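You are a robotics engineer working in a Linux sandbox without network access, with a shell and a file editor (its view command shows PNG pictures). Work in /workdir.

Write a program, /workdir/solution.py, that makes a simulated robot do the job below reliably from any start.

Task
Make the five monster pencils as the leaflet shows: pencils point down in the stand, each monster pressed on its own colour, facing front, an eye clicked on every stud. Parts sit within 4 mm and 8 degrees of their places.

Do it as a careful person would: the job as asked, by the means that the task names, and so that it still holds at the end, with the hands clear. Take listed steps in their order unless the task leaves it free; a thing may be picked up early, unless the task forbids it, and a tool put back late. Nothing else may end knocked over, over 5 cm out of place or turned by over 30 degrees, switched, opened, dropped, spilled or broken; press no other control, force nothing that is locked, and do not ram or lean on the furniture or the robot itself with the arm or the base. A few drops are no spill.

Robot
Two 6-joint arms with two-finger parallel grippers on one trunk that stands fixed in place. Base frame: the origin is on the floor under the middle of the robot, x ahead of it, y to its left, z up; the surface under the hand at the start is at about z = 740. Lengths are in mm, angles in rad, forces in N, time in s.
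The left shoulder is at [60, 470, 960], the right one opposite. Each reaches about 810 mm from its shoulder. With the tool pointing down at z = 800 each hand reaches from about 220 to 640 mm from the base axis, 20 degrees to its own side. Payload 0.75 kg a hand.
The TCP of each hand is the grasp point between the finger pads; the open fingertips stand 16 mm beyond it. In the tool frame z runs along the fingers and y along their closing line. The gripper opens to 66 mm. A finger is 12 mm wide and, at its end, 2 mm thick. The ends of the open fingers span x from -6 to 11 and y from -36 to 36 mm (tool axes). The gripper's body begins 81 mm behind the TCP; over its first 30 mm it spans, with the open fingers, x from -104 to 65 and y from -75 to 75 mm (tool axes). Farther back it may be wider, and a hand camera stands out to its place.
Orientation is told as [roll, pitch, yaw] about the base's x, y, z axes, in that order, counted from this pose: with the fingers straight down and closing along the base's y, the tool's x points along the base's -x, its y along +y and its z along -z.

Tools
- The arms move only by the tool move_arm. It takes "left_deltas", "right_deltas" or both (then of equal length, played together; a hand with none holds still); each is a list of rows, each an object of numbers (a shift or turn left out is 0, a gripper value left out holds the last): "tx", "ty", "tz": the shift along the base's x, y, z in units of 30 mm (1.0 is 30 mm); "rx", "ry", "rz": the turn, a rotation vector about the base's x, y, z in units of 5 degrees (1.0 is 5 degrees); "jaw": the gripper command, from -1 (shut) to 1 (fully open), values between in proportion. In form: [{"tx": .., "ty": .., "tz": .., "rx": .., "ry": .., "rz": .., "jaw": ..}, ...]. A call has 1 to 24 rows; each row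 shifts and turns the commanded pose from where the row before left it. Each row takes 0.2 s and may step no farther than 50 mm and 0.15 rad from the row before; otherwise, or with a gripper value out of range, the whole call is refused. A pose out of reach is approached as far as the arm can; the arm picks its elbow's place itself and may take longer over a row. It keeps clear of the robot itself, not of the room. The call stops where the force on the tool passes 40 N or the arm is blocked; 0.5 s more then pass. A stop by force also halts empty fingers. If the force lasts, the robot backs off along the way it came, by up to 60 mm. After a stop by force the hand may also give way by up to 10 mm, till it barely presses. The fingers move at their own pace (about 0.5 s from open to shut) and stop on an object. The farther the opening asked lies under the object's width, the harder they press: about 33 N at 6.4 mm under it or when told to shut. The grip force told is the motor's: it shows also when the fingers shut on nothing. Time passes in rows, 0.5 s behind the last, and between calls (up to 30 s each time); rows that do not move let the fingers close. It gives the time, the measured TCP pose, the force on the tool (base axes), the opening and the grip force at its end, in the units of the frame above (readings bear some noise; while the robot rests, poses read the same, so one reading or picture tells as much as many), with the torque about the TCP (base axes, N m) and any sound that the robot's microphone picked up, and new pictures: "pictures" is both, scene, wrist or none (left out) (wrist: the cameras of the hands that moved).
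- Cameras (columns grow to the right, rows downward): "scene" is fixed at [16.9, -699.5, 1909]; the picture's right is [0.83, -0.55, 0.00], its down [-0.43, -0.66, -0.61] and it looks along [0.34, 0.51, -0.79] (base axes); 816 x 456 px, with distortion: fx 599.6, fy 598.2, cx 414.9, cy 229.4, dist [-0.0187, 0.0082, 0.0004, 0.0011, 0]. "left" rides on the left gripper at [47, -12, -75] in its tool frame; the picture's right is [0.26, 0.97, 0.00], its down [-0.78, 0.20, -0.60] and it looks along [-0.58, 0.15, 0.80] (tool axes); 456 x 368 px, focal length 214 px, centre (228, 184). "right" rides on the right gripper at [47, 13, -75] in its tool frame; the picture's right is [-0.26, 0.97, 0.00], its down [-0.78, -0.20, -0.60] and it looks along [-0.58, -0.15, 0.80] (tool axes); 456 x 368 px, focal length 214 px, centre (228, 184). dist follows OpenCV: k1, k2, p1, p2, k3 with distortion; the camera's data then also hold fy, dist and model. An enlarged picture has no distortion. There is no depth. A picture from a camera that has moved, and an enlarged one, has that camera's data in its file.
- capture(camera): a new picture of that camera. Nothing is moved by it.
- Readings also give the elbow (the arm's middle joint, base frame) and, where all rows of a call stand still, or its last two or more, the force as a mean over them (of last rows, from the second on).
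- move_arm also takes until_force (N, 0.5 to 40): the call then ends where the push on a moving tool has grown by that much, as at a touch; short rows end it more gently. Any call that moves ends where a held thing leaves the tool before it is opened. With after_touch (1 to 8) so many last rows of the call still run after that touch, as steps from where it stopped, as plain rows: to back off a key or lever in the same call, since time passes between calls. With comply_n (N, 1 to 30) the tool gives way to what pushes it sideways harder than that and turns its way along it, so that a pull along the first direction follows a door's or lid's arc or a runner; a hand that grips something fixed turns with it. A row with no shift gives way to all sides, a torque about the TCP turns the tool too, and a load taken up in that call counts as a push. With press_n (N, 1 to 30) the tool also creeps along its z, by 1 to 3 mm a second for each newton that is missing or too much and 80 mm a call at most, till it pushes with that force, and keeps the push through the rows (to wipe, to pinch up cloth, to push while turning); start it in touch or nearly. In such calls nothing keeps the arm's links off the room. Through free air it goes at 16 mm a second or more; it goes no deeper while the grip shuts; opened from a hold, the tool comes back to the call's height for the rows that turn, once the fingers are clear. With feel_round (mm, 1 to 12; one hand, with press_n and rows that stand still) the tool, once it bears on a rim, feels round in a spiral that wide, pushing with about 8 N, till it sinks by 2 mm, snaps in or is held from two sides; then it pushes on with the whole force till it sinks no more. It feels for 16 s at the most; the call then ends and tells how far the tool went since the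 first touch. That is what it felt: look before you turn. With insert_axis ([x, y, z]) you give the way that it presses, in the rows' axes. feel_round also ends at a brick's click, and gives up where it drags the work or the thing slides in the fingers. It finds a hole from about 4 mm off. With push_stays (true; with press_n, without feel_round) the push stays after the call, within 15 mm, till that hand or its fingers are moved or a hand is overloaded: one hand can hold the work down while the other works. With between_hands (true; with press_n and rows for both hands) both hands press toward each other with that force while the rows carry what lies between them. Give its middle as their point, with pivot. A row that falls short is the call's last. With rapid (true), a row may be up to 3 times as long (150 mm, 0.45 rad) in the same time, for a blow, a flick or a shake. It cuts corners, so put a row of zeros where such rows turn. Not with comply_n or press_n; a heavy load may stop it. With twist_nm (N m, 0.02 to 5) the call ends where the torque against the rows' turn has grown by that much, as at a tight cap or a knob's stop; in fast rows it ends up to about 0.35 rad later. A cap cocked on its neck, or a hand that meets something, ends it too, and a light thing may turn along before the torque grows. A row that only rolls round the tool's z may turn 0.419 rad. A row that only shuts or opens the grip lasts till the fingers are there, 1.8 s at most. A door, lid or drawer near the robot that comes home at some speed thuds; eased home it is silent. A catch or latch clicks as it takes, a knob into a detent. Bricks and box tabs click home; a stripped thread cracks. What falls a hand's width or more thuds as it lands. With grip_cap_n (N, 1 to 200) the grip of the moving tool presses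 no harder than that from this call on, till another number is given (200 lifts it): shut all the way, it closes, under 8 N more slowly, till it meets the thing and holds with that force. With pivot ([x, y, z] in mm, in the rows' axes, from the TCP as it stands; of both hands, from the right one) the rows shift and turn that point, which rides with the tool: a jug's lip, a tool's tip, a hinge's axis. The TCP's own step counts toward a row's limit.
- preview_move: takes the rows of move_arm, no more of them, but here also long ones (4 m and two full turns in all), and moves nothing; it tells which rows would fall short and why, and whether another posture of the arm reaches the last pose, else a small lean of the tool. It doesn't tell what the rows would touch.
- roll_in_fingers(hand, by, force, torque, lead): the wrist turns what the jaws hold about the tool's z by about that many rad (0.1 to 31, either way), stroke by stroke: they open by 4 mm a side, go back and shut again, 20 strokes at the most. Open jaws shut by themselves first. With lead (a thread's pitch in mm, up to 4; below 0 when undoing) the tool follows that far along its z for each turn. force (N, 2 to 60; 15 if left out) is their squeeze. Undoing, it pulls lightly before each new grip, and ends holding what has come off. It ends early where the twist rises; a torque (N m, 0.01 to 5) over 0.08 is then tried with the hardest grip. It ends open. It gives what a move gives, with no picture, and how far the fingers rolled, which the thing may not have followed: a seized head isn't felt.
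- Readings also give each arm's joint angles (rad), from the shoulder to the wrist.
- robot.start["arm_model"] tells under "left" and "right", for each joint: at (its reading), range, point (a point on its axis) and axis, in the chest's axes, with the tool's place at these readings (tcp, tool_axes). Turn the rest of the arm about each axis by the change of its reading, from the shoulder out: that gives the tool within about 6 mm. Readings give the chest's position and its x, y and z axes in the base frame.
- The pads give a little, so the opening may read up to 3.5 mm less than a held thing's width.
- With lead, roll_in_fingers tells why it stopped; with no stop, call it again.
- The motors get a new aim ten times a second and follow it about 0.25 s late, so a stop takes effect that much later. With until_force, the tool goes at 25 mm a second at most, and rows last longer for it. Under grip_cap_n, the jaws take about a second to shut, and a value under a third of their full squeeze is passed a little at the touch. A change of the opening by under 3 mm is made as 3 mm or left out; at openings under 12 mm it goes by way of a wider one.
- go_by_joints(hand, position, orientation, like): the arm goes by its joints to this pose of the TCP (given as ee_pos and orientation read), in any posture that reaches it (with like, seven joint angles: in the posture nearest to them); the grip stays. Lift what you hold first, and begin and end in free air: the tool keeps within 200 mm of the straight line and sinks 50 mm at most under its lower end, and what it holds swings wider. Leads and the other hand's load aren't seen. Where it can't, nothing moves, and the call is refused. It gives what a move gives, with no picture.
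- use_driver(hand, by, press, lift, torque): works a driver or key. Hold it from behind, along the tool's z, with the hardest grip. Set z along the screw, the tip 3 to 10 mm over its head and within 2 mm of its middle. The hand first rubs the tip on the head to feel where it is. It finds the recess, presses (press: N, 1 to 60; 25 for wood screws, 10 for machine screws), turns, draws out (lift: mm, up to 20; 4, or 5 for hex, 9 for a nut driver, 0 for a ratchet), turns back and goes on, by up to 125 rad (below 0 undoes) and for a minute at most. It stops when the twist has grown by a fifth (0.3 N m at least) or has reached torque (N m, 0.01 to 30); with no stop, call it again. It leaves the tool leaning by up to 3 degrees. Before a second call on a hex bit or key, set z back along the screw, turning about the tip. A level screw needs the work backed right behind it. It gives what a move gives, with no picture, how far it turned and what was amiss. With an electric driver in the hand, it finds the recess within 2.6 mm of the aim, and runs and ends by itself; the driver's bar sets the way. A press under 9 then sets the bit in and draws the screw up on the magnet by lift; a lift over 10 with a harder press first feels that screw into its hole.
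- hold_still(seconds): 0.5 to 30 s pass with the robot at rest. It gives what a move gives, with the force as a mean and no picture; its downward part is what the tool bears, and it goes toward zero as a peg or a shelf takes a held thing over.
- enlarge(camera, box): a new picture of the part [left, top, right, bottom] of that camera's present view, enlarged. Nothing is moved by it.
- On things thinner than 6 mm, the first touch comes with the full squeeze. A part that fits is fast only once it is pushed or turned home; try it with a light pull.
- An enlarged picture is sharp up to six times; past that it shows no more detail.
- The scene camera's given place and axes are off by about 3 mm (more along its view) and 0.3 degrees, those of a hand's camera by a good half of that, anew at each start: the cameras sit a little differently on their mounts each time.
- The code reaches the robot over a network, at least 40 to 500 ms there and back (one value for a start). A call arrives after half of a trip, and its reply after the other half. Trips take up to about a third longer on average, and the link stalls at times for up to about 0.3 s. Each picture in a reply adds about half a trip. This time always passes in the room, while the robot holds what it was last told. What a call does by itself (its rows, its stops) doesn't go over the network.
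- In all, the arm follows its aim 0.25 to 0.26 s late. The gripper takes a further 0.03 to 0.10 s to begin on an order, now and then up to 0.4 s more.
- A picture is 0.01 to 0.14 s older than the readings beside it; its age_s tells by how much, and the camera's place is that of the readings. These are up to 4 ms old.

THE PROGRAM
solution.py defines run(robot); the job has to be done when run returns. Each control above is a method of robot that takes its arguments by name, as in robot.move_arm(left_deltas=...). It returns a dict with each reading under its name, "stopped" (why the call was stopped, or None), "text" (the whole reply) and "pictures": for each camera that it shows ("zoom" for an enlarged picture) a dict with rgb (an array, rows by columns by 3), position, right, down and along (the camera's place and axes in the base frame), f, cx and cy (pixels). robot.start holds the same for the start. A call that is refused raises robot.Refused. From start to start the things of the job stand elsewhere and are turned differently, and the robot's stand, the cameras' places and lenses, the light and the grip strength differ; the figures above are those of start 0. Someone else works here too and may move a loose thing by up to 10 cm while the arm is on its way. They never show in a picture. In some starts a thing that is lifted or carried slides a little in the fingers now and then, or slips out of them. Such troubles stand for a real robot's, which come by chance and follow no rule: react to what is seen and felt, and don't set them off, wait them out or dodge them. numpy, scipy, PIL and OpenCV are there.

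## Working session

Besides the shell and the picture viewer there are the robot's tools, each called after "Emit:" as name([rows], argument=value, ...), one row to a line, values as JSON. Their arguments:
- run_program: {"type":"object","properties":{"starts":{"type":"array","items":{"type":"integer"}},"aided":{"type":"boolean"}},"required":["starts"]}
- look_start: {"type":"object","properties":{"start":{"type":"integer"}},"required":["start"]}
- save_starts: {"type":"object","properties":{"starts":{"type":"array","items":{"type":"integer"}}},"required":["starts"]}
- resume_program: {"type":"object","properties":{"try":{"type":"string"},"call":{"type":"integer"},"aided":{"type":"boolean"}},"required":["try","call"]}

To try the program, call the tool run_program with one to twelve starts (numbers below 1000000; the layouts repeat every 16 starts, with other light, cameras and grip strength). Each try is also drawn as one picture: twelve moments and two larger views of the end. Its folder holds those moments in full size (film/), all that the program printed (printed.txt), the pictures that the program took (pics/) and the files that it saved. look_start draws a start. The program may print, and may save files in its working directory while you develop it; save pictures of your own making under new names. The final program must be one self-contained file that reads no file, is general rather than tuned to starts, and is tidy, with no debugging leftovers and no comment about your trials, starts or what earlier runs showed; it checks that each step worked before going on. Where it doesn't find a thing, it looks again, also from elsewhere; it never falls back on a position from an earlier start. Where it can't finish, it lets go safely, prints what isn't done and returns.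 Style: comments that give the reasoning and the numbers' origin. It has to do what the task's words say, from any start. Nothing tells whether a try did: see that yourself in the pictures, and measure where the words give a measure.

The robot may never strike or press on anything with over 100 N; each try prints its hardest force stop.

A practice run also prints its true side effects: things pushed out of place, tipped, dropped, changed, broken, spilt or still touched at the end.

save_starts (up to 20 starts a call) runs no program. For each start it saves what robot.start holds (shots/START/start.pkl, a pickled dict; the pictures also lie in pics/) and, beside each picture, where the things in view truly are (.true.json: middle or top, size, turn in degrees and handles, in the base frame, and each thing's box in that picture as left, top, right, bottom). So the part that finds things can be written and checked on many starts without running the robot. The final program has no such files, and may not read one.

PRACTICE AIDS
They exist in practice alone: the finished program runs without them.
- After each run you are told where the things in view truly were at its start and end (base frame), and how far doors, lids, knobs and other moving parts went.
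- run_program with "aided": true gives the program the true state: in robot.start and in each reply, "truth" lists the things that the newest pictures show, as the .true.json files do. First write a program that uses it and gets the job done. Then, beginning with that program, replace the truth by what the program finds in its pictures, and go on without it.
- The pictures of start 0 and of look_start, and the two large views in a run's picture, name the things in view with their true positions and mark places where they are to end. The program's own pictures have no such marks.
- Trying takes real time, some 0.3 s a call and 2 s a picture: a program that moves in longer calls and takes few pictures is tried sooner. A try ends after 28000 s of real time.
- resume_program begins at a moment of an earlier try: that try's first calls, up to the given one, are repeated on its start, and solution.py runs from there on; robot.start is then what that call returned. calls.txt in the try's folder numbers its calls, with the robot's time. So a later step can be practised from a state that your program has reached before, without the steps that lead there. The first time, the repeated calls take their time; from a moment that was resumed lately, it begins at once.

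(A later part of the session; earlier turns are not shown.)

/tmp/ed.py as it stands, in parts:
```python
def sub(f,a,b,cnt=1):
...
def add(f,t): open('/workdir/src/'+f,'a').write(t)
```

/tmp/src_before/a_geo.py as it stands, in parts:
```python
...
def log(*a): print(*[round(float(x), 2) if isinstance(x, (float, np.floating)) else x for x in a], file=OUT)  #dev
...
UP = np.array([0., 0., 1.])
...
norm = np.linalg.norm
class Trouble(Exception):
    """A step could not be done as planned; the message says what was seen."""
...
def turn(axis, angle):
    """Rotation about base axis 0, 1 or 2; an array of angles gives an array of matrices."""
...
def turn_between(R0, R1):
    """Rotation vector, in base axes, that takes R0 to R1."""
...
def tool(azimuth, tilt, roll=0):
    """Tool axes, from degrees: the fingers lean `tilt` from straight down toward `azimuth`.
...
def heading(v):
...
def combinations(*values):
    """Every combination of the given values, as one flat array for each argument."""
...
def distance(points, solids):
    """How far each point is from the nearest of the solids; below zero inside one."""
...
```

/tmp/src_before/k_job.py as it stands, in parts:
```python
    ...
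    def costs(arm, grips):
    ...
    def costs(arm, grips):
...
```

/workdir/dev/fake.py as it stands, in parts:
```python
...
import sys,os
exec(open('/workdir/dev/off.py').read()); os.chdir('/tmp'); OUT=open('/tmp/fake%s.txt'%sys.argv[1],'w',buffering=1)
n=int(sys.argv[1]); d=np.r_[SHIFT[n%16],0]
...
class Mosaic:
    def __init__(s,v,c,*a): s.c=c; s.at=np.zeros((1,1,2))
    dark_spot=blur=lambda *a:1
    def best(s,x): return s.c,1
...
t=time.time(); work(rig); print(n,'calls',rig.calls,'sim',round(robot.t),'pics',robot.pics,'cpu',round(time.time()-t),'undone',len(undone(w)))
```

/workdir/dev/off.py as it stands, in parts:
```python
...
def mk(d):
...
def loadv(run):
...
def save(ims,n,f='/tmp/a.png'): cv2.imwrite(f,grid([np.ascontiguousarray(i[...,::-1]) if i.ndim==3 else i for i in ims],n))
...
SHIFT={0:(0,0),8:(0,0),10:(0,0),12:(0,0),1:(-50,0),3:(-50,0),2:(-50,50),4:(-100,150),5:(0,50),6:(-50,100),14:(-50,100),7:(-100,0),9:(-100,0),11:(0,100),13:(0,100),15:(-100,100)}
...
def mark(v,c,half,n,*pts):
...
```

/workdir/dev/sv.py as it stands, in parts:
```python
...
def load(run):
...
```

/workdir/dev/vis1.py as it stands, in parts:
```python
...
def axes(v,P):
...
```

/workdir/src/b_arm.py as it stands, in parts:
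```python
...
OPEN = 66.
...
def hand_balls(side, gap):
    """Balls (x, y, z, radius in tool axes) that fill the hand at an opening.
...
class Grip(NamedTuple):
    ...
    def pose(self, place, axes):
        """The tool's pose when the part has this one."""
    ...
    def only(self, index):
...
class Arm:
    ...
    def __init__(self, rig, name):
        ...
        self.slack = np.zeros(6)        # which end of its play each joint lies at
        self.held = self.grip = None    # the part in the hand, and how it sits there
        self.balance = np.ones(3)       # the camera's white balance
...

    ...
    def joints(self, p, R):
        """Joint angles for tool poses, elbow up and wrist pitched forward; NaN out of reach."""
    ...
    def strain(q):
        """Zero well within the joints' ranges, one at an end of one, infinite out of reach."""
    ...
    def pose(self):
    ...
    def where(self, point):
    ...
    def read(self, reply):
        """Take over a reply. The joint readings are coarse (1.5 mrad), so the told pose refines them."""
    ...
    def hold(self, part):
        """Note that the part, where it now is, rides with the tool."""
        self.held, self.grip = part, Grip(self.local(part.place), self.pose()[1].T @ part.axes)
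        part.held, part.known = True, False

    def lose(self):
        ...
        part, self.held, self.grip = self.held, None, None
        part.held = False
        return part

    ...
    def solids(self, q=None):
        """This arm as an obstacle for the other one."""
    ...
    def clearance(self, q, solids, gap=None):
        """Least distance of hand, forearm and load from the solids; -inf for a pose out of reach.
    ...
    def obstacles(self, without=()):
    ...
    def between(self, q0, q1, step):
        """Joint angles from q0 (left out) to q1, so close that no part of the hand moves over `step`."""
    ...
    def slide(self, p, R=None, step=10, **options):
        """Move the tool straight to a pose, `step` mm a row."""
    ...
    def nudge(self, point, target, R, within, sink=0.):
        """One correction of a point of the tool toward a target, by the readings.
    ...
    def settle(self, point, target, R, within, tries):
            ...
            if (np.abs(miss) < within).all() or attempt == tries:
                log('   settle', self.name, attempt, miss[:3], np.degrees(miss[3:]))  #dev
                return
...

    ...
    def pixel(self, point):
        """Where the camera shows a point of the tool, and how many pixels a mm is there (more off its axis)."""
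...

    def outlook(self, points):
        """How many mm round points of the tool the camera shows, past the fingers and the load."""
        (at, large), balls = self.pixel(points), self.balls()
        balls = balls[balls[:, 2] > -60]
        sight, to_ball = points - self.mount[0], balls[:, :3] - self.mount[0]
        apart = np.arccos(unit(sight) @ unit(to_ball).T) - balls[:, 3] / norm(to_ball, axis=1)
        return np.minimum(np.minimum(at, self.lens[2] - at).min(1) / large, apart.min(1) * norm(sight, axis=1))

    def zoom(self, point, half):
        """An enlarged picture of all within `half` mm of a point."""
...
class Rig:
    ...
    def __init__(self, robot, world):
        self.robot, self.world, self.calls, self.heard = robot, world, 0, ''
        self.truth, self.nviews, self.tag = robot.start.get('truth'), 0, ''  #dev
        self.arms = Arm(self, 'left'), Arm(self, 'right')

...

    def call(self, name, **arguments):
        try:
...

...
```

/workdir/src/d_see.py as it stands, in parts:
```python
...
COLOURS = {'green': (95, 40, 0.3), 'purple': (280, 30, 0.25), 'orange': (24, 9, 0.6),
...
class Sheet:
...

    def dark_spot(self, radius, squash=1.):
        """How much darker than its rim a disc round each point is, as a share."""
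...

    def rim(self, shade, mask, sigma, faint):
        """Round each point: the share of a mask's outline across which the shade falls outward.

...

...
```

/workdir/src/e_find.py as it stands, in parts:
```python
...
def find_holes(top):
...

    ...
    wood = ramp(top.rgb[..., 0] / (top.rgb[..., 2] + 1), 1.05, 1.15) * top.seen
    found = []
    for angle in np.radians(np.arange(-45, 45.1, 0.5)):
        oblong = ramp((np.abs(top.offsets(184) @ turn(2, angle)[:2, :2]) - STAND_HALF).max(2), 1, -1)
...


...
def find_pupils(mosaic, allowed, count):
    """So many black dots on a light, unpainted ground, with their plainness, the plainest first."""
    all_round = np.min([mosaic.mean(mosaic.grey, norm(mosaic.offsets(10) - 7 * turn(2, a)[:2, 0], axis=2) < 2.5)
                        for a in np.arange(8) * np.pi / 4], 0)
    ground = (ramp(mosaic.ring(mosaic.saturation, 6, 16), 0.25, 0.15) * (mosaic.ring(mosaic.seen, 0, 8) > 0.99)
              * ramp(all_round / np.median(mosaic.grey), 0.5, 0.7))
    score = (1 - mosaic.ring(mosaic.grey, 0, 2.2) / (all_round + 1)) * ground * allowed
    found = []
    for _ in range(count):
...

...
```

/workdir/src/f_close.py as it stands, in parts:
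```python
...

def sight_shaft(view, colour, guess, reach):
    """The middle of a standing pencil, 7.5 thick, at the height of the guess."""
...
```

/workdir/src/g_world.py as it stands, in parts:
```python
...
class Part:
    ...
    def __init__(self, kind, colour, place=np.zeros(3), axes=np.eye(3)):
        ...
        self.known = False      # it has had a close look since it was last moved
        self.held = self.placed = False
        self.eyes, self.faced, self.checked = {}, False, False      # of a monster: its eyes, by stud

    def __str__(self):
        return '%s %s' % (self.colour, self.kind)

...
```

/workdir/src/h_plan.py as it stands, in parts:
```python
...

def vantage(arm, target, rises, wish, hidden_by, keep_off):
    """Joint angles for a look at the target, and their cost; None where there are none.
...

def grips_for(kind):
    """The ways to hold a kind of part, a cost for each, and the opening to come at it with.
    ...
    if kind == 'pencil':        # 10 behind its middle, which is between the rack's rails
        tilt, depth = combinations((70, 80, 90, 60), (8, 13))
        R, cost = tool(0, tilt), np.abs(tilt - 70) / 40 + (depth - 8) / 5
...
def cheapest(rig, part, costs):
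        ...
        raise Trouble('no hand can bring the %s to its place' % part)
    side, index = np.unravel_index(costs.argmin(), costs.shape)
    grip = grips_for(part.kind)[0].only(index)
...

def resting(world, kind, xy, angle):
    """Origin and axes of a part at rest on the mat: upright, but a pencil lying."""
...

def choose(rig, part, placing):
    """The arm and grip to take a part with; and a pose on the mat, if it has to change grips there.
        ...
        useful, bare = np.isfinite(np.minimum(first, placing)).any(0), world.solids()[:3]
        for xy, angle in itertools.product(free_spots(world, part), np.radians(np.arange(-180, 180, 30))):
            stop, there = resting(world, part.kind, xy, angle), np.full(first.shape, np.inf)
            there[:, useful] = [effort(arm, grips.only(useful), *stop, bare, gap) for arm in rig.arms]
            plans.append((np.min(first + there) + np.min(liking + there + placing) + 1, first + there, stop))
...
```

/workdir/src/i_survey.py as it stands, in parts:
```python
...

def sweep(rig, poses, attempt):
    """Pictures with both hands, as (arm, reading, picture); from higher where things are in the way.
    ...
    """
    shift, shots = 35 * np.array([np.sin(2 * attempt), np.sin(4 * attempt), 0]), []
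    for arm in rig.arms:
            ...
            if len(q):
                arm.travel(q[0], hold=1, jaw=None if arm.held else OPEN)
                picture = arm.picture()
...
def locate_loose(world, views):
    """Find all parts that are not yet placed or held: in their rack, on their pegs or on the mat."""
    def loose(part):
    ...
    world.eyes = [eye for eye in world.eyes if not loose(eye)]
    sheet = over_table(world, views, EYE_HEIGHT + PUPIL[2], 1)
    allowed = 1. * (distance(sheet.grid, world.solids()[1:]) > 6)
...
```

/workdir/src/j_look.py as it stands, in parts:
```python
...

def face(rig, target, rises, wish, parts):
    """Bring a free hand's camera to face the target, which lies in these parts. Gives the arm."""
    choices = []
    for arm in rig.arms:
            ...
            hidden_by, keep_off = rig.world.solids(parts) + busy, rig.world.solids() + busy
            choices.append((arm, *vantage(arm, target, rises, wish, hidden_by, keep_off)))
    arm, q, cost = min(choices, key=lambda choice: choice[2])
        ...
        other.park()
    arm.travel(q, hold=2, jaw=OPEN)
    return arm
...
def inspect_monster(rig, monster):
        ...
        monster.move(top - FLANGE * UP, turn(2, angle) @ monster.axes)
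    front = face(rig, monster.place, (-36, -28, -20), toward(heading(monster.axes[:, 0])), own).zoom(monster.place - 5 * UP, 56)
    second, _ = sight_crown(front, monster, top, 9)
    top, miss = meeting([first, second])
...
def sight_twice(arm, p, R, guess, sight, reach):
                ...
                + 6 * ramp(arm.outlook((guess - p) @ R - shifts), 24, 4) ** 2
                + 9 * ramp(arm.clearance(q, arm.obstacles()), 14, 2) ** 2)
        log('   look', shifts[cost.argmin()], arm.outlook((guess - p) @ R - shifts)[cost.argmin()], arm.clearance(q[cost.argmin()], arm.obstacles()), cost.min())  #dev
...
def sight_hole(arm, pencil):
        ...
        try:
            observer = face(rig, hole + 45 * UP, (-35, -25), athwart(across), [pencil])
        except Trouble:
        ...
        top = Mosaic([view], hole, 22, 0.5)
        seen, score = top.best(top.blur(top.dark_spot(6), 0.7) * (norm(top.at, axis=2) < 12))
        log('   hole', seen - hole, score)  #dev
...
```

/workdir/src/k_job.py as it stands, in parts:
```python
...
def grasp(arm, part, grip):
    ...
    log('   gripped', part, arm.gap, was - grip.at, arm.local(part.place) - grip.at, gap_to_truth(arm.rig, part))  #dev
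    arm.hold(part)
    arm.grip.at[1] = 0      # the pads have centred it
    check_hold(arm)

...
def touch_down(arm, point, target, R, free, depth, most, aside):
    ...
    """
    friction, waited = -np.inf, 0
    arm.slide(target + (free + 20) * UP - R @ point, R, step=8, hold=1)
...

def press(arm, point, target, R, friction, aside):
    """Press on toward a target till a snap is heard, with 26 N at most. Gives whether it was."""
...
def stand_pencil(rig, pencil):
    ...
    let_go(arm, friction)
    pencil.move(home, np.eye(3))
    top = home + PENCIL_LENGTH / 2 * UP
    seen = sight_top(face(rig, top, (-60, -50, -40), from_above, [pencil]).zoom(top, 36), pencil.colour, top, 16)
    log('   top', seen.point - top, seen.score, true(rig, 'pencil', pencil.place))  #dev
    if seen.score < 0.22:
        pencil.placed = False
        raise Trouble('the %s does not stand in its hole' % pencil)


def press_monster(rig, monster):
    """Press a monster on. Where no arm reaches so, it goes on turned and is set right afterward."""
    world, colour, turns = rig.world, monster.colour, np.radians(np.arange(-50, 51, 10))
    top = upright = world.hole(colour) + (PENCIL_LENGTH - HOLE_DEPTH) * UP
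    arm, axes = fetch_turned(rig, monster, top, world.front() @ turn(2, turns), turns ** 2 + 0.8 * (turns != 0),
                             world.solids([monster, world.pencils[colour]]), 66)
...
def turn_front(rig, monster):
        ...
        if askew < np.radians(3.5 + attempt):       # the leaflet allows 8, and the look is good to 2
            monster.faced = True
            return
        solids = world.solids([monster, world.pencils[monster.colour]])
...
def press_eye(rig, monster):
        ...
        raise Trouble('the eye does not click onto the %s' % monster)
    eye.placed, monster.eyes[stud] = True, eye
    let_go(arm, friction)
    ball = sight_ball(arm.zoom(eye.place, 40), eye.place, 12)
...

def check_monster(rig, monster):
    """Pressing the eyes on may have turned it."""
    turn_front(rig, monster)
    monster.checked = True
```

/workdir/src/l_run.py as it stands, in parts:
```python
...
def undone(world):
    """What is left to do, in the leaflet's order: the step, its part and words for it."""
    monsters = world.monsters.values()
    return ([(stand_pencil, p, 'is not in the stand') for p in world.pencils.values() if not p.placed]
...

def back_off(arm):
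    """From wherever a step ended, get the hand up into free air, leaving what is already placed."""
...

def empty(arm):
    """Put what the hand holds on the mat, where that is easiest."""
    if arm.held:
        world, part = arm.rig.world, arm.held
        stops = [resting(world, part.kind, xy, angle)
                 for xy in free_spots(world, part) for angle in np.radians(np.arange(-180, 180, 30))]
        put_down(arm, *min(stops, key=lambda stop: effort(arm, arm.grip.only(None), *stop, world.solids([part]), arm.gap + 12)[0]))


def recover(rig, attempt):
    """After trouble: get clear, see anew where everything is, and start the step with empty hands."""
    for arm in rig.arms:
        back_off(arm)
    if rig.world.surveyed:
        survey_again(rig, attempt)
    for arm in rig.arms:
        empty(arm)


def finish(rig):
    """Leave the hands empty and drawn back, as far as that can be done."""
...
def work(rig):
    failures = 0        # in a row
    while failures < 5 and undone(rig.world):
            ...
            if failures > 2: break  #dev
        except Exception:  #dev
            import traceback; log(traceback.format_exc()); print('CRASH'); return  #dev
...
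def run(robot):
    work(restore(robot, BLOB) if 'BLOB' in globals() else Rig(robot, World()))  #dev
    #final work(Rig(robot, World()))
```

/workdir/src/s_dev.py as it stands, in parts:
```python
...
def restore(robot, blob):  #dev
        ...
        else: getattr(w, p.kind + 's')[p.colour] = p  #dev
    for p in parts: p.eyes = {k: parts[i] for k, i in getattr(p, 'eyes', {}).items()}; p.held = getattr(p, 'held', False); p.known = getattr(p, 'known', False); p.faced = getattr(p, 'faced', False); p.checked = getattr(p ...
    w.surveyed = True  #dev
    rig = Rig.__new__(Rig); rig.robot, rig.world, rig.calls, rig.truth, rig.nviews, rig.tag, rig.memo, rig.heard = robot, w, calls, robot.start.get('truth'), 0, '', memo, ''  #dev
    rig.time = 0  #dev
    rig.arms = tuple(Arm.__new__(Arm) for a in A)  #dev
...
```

View /workdir/runs/030_start48/film.png

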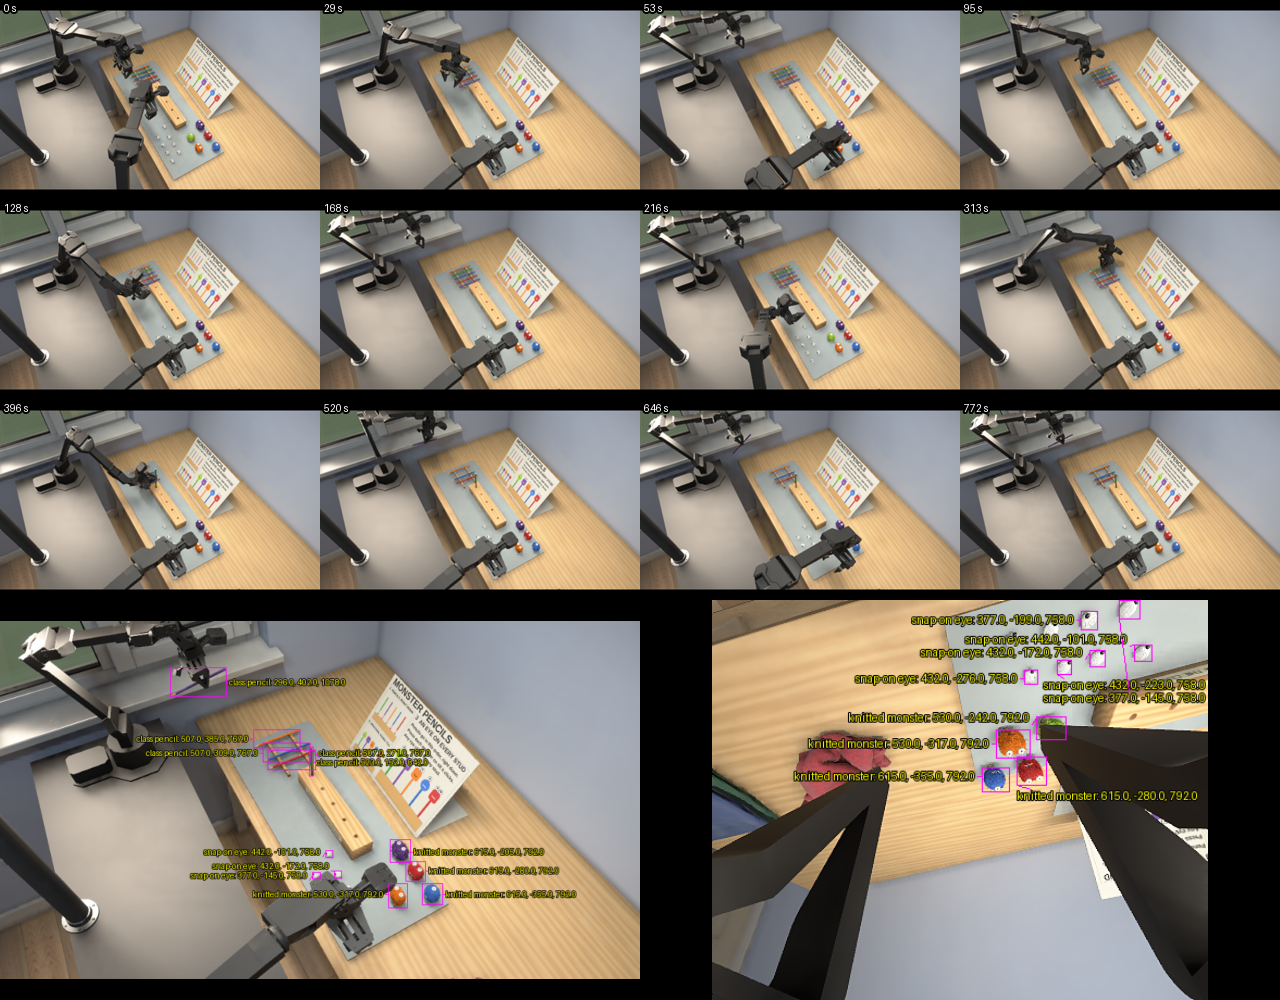

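```bash
cd /workdir; cat > /tmp/e.py <<'E'
exec(open('/workdir/dev/ed.py').read())
sub('b_arm.py',"""        self.robot, self.world, self.calls, self.heard = robot, world, 0, ''
""","""        self.robot, self.world, self.calls, self.heard = robot, world, 0, ''
        self.failures = 0       # attempts in a row that went wrong
""")
sub('b_arm.py',"    def call(self, name",'''    def whim(self, shape):
        """Random costs that grow with each failure, so that the next attempt goes another way."""
        return self.failures * np.random.default_rng(self.calls).random(shape)

    def call(self, name''')
sub('s_dev.py',"    rig.time = 0","    rig.time = rig.failures = 0")
between('b_arm.py',"    def outlook(","        sight, to_ball",'''    def outlook(self, points):
        """How many mm round points of the tool the camera shows, past the fingers and the load."""
        at, large = self.pixel(points)
        balls = self.balls() if self.held else hand_balls(self.side, OPEN)
        balls = balls[balls[:, 2] > -60]
''')
between('h_plan.py',"def vantage(","def grips_for",'''def vantage(arm, points, rises, wish, hidden_by, keep_off):
    """Joint angles for a look at the first of the points that shows them all, and their cost.

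    The line of sight rises by one of `rises` (degrees); `wish` puts a cost on its direction. It
    lies in the plane between the open fingers, 10 to 50 degrees off the tool's axis, which may
    be spun round it. It has to pass `hidden_by`, and the arm has to keep off `keep_off`.
    """
    side, rise, far, off, spin = combinations(np.arange(36), rises, (135, 170, 220, 290, 380),
                                              (10, 30, 50), np.arange(-120, 121, 30.))
    frame = turn(2, np.radians(10 * side)) @ turn(1, -np.radians(rise))
    sight, R = frame[:, :, 0], frame @ turn(0, np.radians(spin)) @ tool(0, 90 - off)
    camera = points[0] - far[:, None] * sight
    p = camera - R @ arm.mount[0]
    q = arm.joints(p, R)
    cost = (arm.strain(q) + 0.12 * np.nan_to_num(np.abs(q - arm.q).sum(1)) + (far - 135) / 90
            + 0.1 * (np.abs(spin) / 90 + np.abs(off - 30) / 20) + wish(sight) + arm.rig.whim(12)[side // 3])
    order = np.flatnonzero(np.isfinite(cost))
    for point in points:
        cost[order] += 4 * ramp(arm.outlook(((point - p[order])[:, None] @ R[order])[:, 0]), 25, 0) ** 2
    order = order[np.argsort(cost[order])]
    line = points[0] + np.linspace(0.06, 1, 30)[:, None, None] * (camera[order] - points[0])
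    order = order[distance(line, near(hidden_by, points[0], 380)).min(0) > 5]
    for first in range(0, len(order), 80):
        some = order[first:first + 80]
        some = some[arm.clearance(q[some], keep_off, OPEN) > 16]
        if len(some):
            return q[some[0]], cost[some[0]]
    return None, np.inf


''')
between('j_look.py',"def face(","    choices = []",'''def face(rig, target, rises, wish, parts, heights=()):
    """Bring a free hand's camera to face the target, which lies in these parts. Gives the arm.

    The picture also shows the points at `heights` over the target.
    """
''')
sub('j_look.py',"            choices.append((arm, *vantage(arm, target, rises,","            choices.append((arm, *vantage(arm, target + np.outer((0, *heights), UP), rises,")
sub('j_look.py',"face(rig, hole + 45 * UP, (-35, -25), athwart(across), [pencil])","face(rig, hole + 55 * UP, (-35, -25), athwart(across), [pencil], (-55, 40, 80))")
sub('j_look.py',"""    front = face(rig, monster.place, (-36, -28, -20), toward(heading(monster.axes[:, 0])), own).zoom(monster.place - 5 * UP, 56)
""","""    observer = face(rig, monster.place, (-36, -28, -20), toward(heading(monster.axes[:, 0])), own, (26, -38))
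    front = observer.zoom(monster.place - 5 * UP, 56)
""")
sub('j_look.py',"+ 9 * ramp(arm.clearance(q, arm.obstacles()), 14, 2) ** 2)","+ 9 * ramp(arm.clearance(q, arm.obstacles()), 14, 2) ** 2 + arm.rig.whim(len(q)))")
sub('h_plan.py',"side, index = np.unravel_index(costs.argmin(), costs.shape)","side, index = np.unravel_index(np.argmin(costs + 0.5 * rig.whim(costs.shape)), costs.shape)")
sub('h_plan.py',"""        tilt, depth = combinations((70, 80, 90, 60), (8, 13))""","""        tilt, depth = combinations((70, 80, 90, 60), (8, 13, 15))""")
between('h_plan.py',"def resting(","def choose(",'''def stops(world, part):
    """Poses of a part at rest on the mat (upright, but a pencil lying) with room for a hand round it.

    The mat reaches 195 in front of the stand's middle.
    """
    x, y = combinations((-95, -120, -145, -165), np.arange(-160, 161, 40))
    spots = world.holes[2] + np.c_[x, y, 0 * x] @ world.front().T
    spots[:, 2] = world.level + {'pencil': 3.5, 'monster': -SOCKET, 'eye': EYE_HEIGHT}[part.kind]
    others, balls = world.solids([part])[1:], part.balls()
    room = distance(spots + 10 * UP, others)
    poses = [(spot, lying(axes[:, 0]) if part.kind == 'pencil' else axes)
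             for spot in spots[room > min(45, room.max() - 8)] for axes in turn(2, np.radians(np.arange(-180, 180, 30)))]
    return [(place, axes) for place, axes in poses
            if (distance(place + balls[:, :3] @ axes.T, near(others, place, 110)) > balls[:, 3] + 12).all()]


''')
sub('h_plan.py',"""        for xy, angle in itertools.product(free_spots(world, part), np.radians(np.arange(-180, 180, 30))):
            stop, there = resting(world, part.kind, xy, angle), np.full(first.shape, np.inf)
""","""        for stop in stops(world, part):
            there = np.full(first.shape, np.inf)
""")
between('k_job.py',"    friction, waited = -np.inf, 0","def press(",'''    arm.slide(target + (free + 22) * UP - R @ point, R, step=8, hold=1)
    arm.rig.heard, lags, waited = '', [], 0
    for _ in range(40):
        off, before = arm.where(point) - target, arm.lag(point)
        wait = free < off[2] < free + 3 and norm(off[:2]) > aside and waited < 4
        waited += wait
        sink = 0.1 if wait else 2.5 if -10 < off[2] < free + 9 else 5
        arm.nudge(point, target, R, (aside, aside, 1, 0.025, 0.025, 0.03), sink)
        height, lag = arm.where(point)[2] - target[2], arm.lag(point)
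        if free < height < off[2] - 1 or not lags and height < off[2] - 1:
            lags += [before, lag]
        log('    down', arm.where(point) - target, np.degrees(turn_between(R, arm.pose()[1])), 'lag', arm.lag(point), arm.force)  #dev
        # in free air the lag is up to 17 N, by the arm's posture
        if 'snap' in arm.rig.heard or height < -depth or lag > max(lags + [17] * (height > free + 6), default=17) + most:
            break
    return max(lags, default=0.)


''')
sub('k_job.py',"    arm.hold(part)\n","    arm.hold(part)\n    arm.origin = part.place, part.axes\n")
sub('b_arm.py',"        self.held = self.grip = None    # the part in the hand, and how it sits there","        self.held = self.grip = self.origin = None      # the part in the hand, how it sits there, where it lay")
between('k_job.py',"    pencil.move(home, np.eye(3))","def press_monster",'''    pencil.move(home, np.eye(3))


def check_pencil(rig, pencil):
    """Its end has to show over its hole."""
    top = pencil.place + PENCIL_LENGTH / 2 * UP
    seen = sight_top(face(rig, top, (-60, -50, -40), from_above, [pencil]).zoom(top, 36), pencil.colour, top, 16)
    log('   top', seen.point - top, seen.score, true(rig, 'pencil', pencil.place))  #dev
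    if seen.score < 0.22:
        raise Trouble('the %s is not seen in its hole' % pencil)
    pencil.checked = True


''')
sub('k_job.py',"            monster.faced = True\n","            monster.checked = True\n")
between('k_job.py',"def check_monster",None,"")
sub('k_job.py',"    eye.placed, monster.eyes[stud] = True, eye\n","    eye.placed, monster.eyes[stud], monster.finished = True, eye, False\n")
add('k_job.py','''def check_finished(rig, monster):
    """Pressing the eyes on may have turned it."""
    turn_front(rig, monster)
    monster.finished = True


''')
between('g_world.py',"        self.held = self.placed","    def __str__",'''        self.held = self.placed = False
        self.checked = False    # it has been seen in its place
        self.eyes, self.finished = {}, False    # of a monster: its eyes by their studs, and seen so

''')
sub('s_dev.py',"p.faced = getattr(p, 'faced', False); p.checked = getattr(p, 'checked', False)","p.finished = getattr(p, 'finished', False); p.checked = getattr(p, 'checked', p.placed)")
between('l_run.py',"    monsters = world.monsters.values()","def back_off",'''    pencils, monsters = world.pencils.values(), world.monsters.values()
    return ([(check_pencil, p, 'may not stand in its hole') if p.placed else (stand_pencil, p, 'is not in the stand')
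             for p in pencils if not p.checked]
            + [(turn_front, m, 'may not face front') if m.placed else (press_monster, m, 'is not on its pencil')
               for m in monsters if not m.checked]
            + [(press_eye, m, 'lacks an eye') for m in monsters for _ in m.bare_studs()]
            + [(check_finished, m, 'has not had its last check') for m in monsters if not m.finished])


''')
between('l_run.py',"def empty(","def finish",'''def empty(arm):
    """Put a pencil back where it lay, and anything else on the mat, well away from the stand."""
    world, part = arm.rig.world, arm.held
    if part:
        def cost(stop):
            return (effort(arm, arm.grip.only(None), *stop, world.solids([part]), arm.gap + 12)[0]
                    + (stop[0] - world.holes[2]) @ world.front()[:, 0] / 50)

        put_down(arm, *(arm.origin if part.kind == 'pencil' else min(stops(world, part), key=cost)))


def recover(rig):
    """After trouble: get clear, empty the hands and see anew where everything is."""
    for action, arm in itertools.product((back_off, empty), rig.arms):
        action(arm)
    if rig.world.surveyed:
        survey_again(rig)


''')
between('l_run.py',"    failures = 0 ","        except Exception",'''    while rig.failures < 6 and undone(rig.world):
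        try:
            if rig.failures:
                recover(rig)
            if not rig.world.surveyed:
                first_survey(rig)
            step, part, _ = undone(rig.world)[0]
            rig.tag = '%s %s' % (step.__name__[6:], part.colour); checkpoint(rig, '%d' % rig.calls); log('==', step.__name__, part, 'time', rig.time)  #dev
            step(rig, part)
            rig.failures = 0
        except Trouble as trouble:
            print('Trouble:', trouble)
            log('TROUBLE', trouble, rig.calls)  #dev
            rig.failures += 1
            if rig.failures > 3: break  #dev
''')
sub('l_run.py',"if 'BLOB' in globals() else","if robot.start['time'] > 1 else")
sub('i_survey.py',"def sweep(rig, poses, attempt):","def sweep(rig, poses):"); sub('i_survey.py',"np.sin(2 * attempt), np.sin(4 * attempt)","np.sin(3 * rig.failures), np.sin(4 * rig.failures)")
sub('i_survey.py',", attempt","",9); sub('i_survey.py',"jaw=None if arm.held else OPEN","jaw=OPEN")
between('i_survey.py','''    """Find all parts that are not yet''',"    sheet = over_table(world, views, EYE_HEIGHT",'''    """Find the parts on the table: in their rack, on their pegs or on the mat.

    One that was placed but not yet seen in its place may have fallen, so it is looked for too.
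    """
    sheets = [over_table(world, views, height, 2) for height in (PENCIL_HEIGHT, 4)]
    for pencil in (p for p in world.pencils.values() if not p.checked):
        place, way, score = max((find_pencil(sheet, pencil.colour) for sheet in sheets), key=lambda f: f[2])
        log('  found', pencil, place, way * 10, score)  #dev
        if score > 0.12:
            pencil.move(place, lying(way))
            pencil.placed = False
        elif not pencil.placed:
            raise Trouble('the %s is not to be seen' % pencil)
    sheet = over_table(world, views, PEG_HEIGHT + 5, 3)
    for monster in (m for m in world.monsters.values() if not m.checked):
        place, score = find_monster(sheet, monster.colour)
        log('  found', monster, place, score)  #dev
        if score > 0.4:
            peg = world.pegs.setdefault(monster.colour, place - 5 * UP)
            monster.move(np.r_[place[:2], peg[2] if norm(place - peg) < 15 else world.level - SOCKET], monster.axes)
            monster.placed = monster.known = False
        elif not monster.placed:
            raise Trouble('the %s is not to be seen' % monster)
    world.eyes = [eye for eye in world.eyes if eye.placed]
''')
sub('g_world.py',"        self.held = self.placed = False\n","        self.placed = False\n")
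sub('b_arm.py',"        part.held, part.known = True, False\n","        part.known = False\n"); sub('b_arm.py',"        part.held = False\n","")
E
python3 /tmp/e.py; python3 build.py; cat > /tmp/t.py <<'E'
exec(open('/workdir/dev/off.py').read())
import glob,re
T=[]
for r in ['027_start7','028_start7','029_start7']+['030_start%d'%n for n in (48,52,59)]:
    L=loadv(r)
    for v in L:
        if r.startswith('030'):
            if v.n%4==0 and v.f>300: c=list(COLOURS)[v.n//4-1]; d=SHIFT[int(r[9:])%16]; T.append((v,c,np.array([523+d[0],22+d[1]+66*(2-v.n//4+1),930.])))
        elif r[:3]=='029' and v.n in (7,8,17,18,27,28,30,31): T.append((v,v.tag,np.array([423,22+66*(2-list(COLOURS).index(v.tag)),928.])))
def sight_top2(view, colour, guess, reach):
    patch = Patch(view, guess, reach + 12)
    squash = abs(patch.sight[2])
    end = patch.outline(12, cylinder(3.8, 0, 0))
    paint = patch.hued(colour) * ramp(patch.saturation / COLOURS[colour][2], 0.3, 0.9)
    shaft = patch.mean(paint, patch.outline(12, cylinder(2.8, -14, 0)) > end)
    ring = patch.ring(patch.saturation, 1.5, 2.8, squash)
    wood = ramp(ring, 0.62, 0.5) * ramp(ring, 0.04, 0.12)
    s = np.sqrt(np.maximum(patch.dark_spot(1.1, squash), 0)) * wood * np.sqrt(np.maximum(shaft,0))
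    a=patch.peak(s, reach); s2=s*(norm(patch.grid-a.point,axis=2)>3)
    return a, patch.peak(s2,reach).score, shaft.flat[s.argmax()], ring.flat[s.argmax()]
ims=[]
for v,c,g in T:
    a=sight_top(v,c,g,16); b,s2,sh,ri=sight_top2(v,c,g,16); print(c,round(a.score,2),round(b.score,2),round(s2,2),'shaft %.2f ring %.2f'%(sh,ri),b.point-a.point); ims.append(mark(v,g,24,200,(b.point,2)))
save(ims,7)
E
python3 /tmp/t.py
```

```text
red 0.66 0.66 0.44 shaft 1.00 ring 0.34 [ 0. -0.  0.]
red 0.64 0.64 0.53 shaft 0.98 ring 0.42 [ 0. -0. -0.]
blue 0.65 0.65 0.53 shaft 1.00 ring 0.29 [-0.  0.  0.]
blue 0.56 0.61 0.56 shaft 0.94 ring 0.38 [ 0.1 -0.   0. ]
orange 0.68 0.68 0.43 shaft 1.00 ring 0.30 [-0.  0.  0.]
orange 0.57 0.58 0.56 shaft 1.00 ring 0.40 [-0.1  0.  -0. ]
orange 0.7 0.7 0.43 shaft 1.00 ring 0.38 [0. 0. 0.]
orange 0.57 0.58 0.56 shaft 1.00 ring 0.41 [-0.1  0.  -0. ]
green 0.67 0.73 0.49 shaft 1.00 ring 0.43 [-0.  0. -0.]
green 0.61 0.68 0.57 shaft 0.96 ring 0.34 [ 0.1 -0.  -0. ]
purple 0.09 0.26 0.17 shaft 0.14 ring 0.29 [ 0.  -0.1 -0. ]
green 0.65 0.73 0.53 shaft 1.00 ring 0.40 [-0.1  0.  -0. ]
purple 0.36 0.56 0.2 shaft 0.59 ring 0.42 [-0.  -0.1 -0. ]
orange 0.53 0.72 0.46 shaft 1.00 ring 0.45 [-0.1  0.1 -0. ]
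```

View /tmp/a.png

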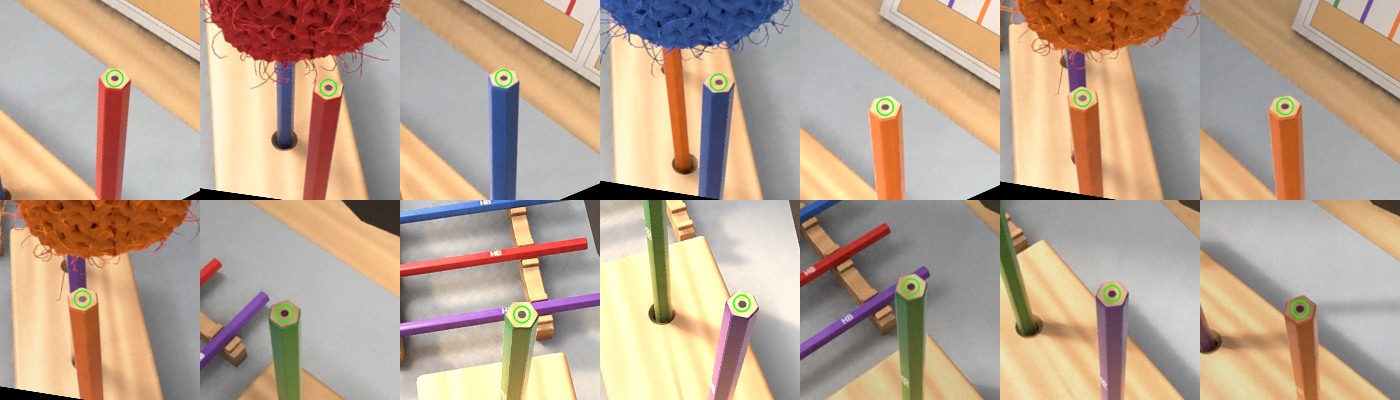

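```bash
cd /workdir; cat > /tmp/e.py <<'E'
exec(open('/workdir/dev/ed.py').read())
between('d_see.py',"    def dark_spot(","    def rim(",'''    def all_round(self, radius, squash=1.):
        """The darkest of eight spots on a circle round each point."""
        at = self.offsets(1.5 * radius) / [1, squash]
        return np.min([self.mean(self.grey, norm(at - radius * way, axis=2) < 0.33 * radius)
                       for way in turn(2, np.arange(8) * np.pi / 4)[:, :2, 0]], 0)

    def dark_spot(self, radius, around, squash=1.):
        """How much darker a disc round each point is than all on a circle `around` it, as a share."""
        return 1 - (self.ring(self.grey, 0, radius, squash) + 3) / (self.all_round(around, squash) + 3)

''')
between('e_find.py',"    all_round = np.min","    found = []\n    for _ in range(count)",'''    ground = (ramp(mosaic.ring(mosaic.saturation, 6, 16), 0.25, 0.15) * (mosaic.ring(mosaic.seen, 0, 8) > 0.99)
              * ramp(mosaic.all_round(7) / np.median(mosaic.grey), 0.5, 0.7))
    score = mosaic.dark_spot(2.2, 7) * ground * allowed
''')
between('f_close.py',"    end = patch.outline(12, cylinder(3.8","def sight_shaft",'''    end, paint = patch.outline(12, cylinder(3.8, 0, 0)), patch.hued(colour) * ramp(patch.saturation, 0.1, 0.3)
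    shaft = patch.mean(paint, patch.outline(12, cylinder(2.8, -14, 0)) > end)       # sunlight may bleach it
    wood = np.interp(patch.ring(patch.saturation, 1.5, 2.8, squash), [0.04, 0.12, 0.55, 0.68], [0, 1, 1, 0])
    return patch.peak(patch.dark_spot(1, 2.2, squash) * wood * (0.6 + 0.4 * shaft) * 1.5, reach)


''')
sub('j_look.py',"top.blur(top.dark_spot(6), 0.7) * (norm","top.blur(1 - top.ring(top.grey, 0, 5.4) / (top.ring(top.grey, 7.2, 10) + 1), 0.7) * (norm")
E
python3 /tmp/e.py; python3 build.py; python3 - <<'E'
s=open('/tmp/t.py').read(); s=s[:s.index('def sight_top2')]+'''
pk=Patch.peak
def peak(p,s,r):
    a=pk(p,s,r); global S2; S2=pk(p,s*(norm(p.grid-a.point,axis=2)>2),r).score; return a
Patch.peak=peak
for v,c,g in T:
    a=sight_top(v,c,g,16); print(c,round(a.score,2),round(S2,2),end=' | ')
for r in ['023_start0','026_start14','026_start5','026_start2']:
    V=[mk(d) for d in pickle.load(open(f'/workdir/runs/{r}/over.pkl','rb'))]; w=World(); m=over_table(w,V[:14],14.8,1)
    print(); print([(int(p[0]),round(float(s),2)) for p,s in find_pupils(m,1.,10)],end='')
'''
open('/tmp/t.py','w').write(s)
E
python3 /tmp/t.py; sed -i 's/    dark_spot=blur=lambda \*a:1/    ring=blur=lambda *a:1; grey=0/' dev/fake.py; (python3 dev/fake.py 0 & python3 dev/fake.py 4; wait); grep -h -A1 "face right" /tmp/fake4.txt | grep face | head -10
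```

```text
red 0.61 0.01 | red 0.58 0.31 | blue 0.61 0.06 | blue 0.53 0.12 | orange 0.65 0.05 | orange 0.46 0.12 | orange 0.69 0.07 | orange 0.46 0.08 | green 0.74 0.08 | green 0.66 0.26 | purple 0.49 0.32 | green 0.7 0.34 | purple 0.55 0.04 | orange 0.74 0.06 | 
[(365, 0.35), (429, 0.34), (366, 0.32), (420, 0.32), (422, 0.31), (420, 0.31), (366, 0.3), (367, 0.27), (382, 0.1), (432, 0.09)]
[(319, 0.49), (374, 0.48), (315, 0.48), (373, 0.48), (371, 0.47), (372, 0.47), (319, 0.44), (336, 0.41), (711, 0.25), (714, 0.13)]
[(418, 0.53), (419, 0.49), (420, 0.48), (364, 0.48), (364, 0.47), (364, 0.45), (420, 0.39), (366, 0.3), (427, 0.2), (375, 0.19)]
[(377, 0.44), (321, 0.44), (323, 0.41), (321, 0.41), (310, 0.38), (375, 0.36), (376, 0.36), (377, 0.36), (356, 0.11), (323, 0.11)]CRASH
4 calls 22 sim 78 pics 3 cpu 1 undone 23
CRASH
0 calls 23 sim 82 pics 3 cpu 1 undone 23
  face right [425. 302. 860.] 2.15
  face right [425. 302. 860.] 2.97
```

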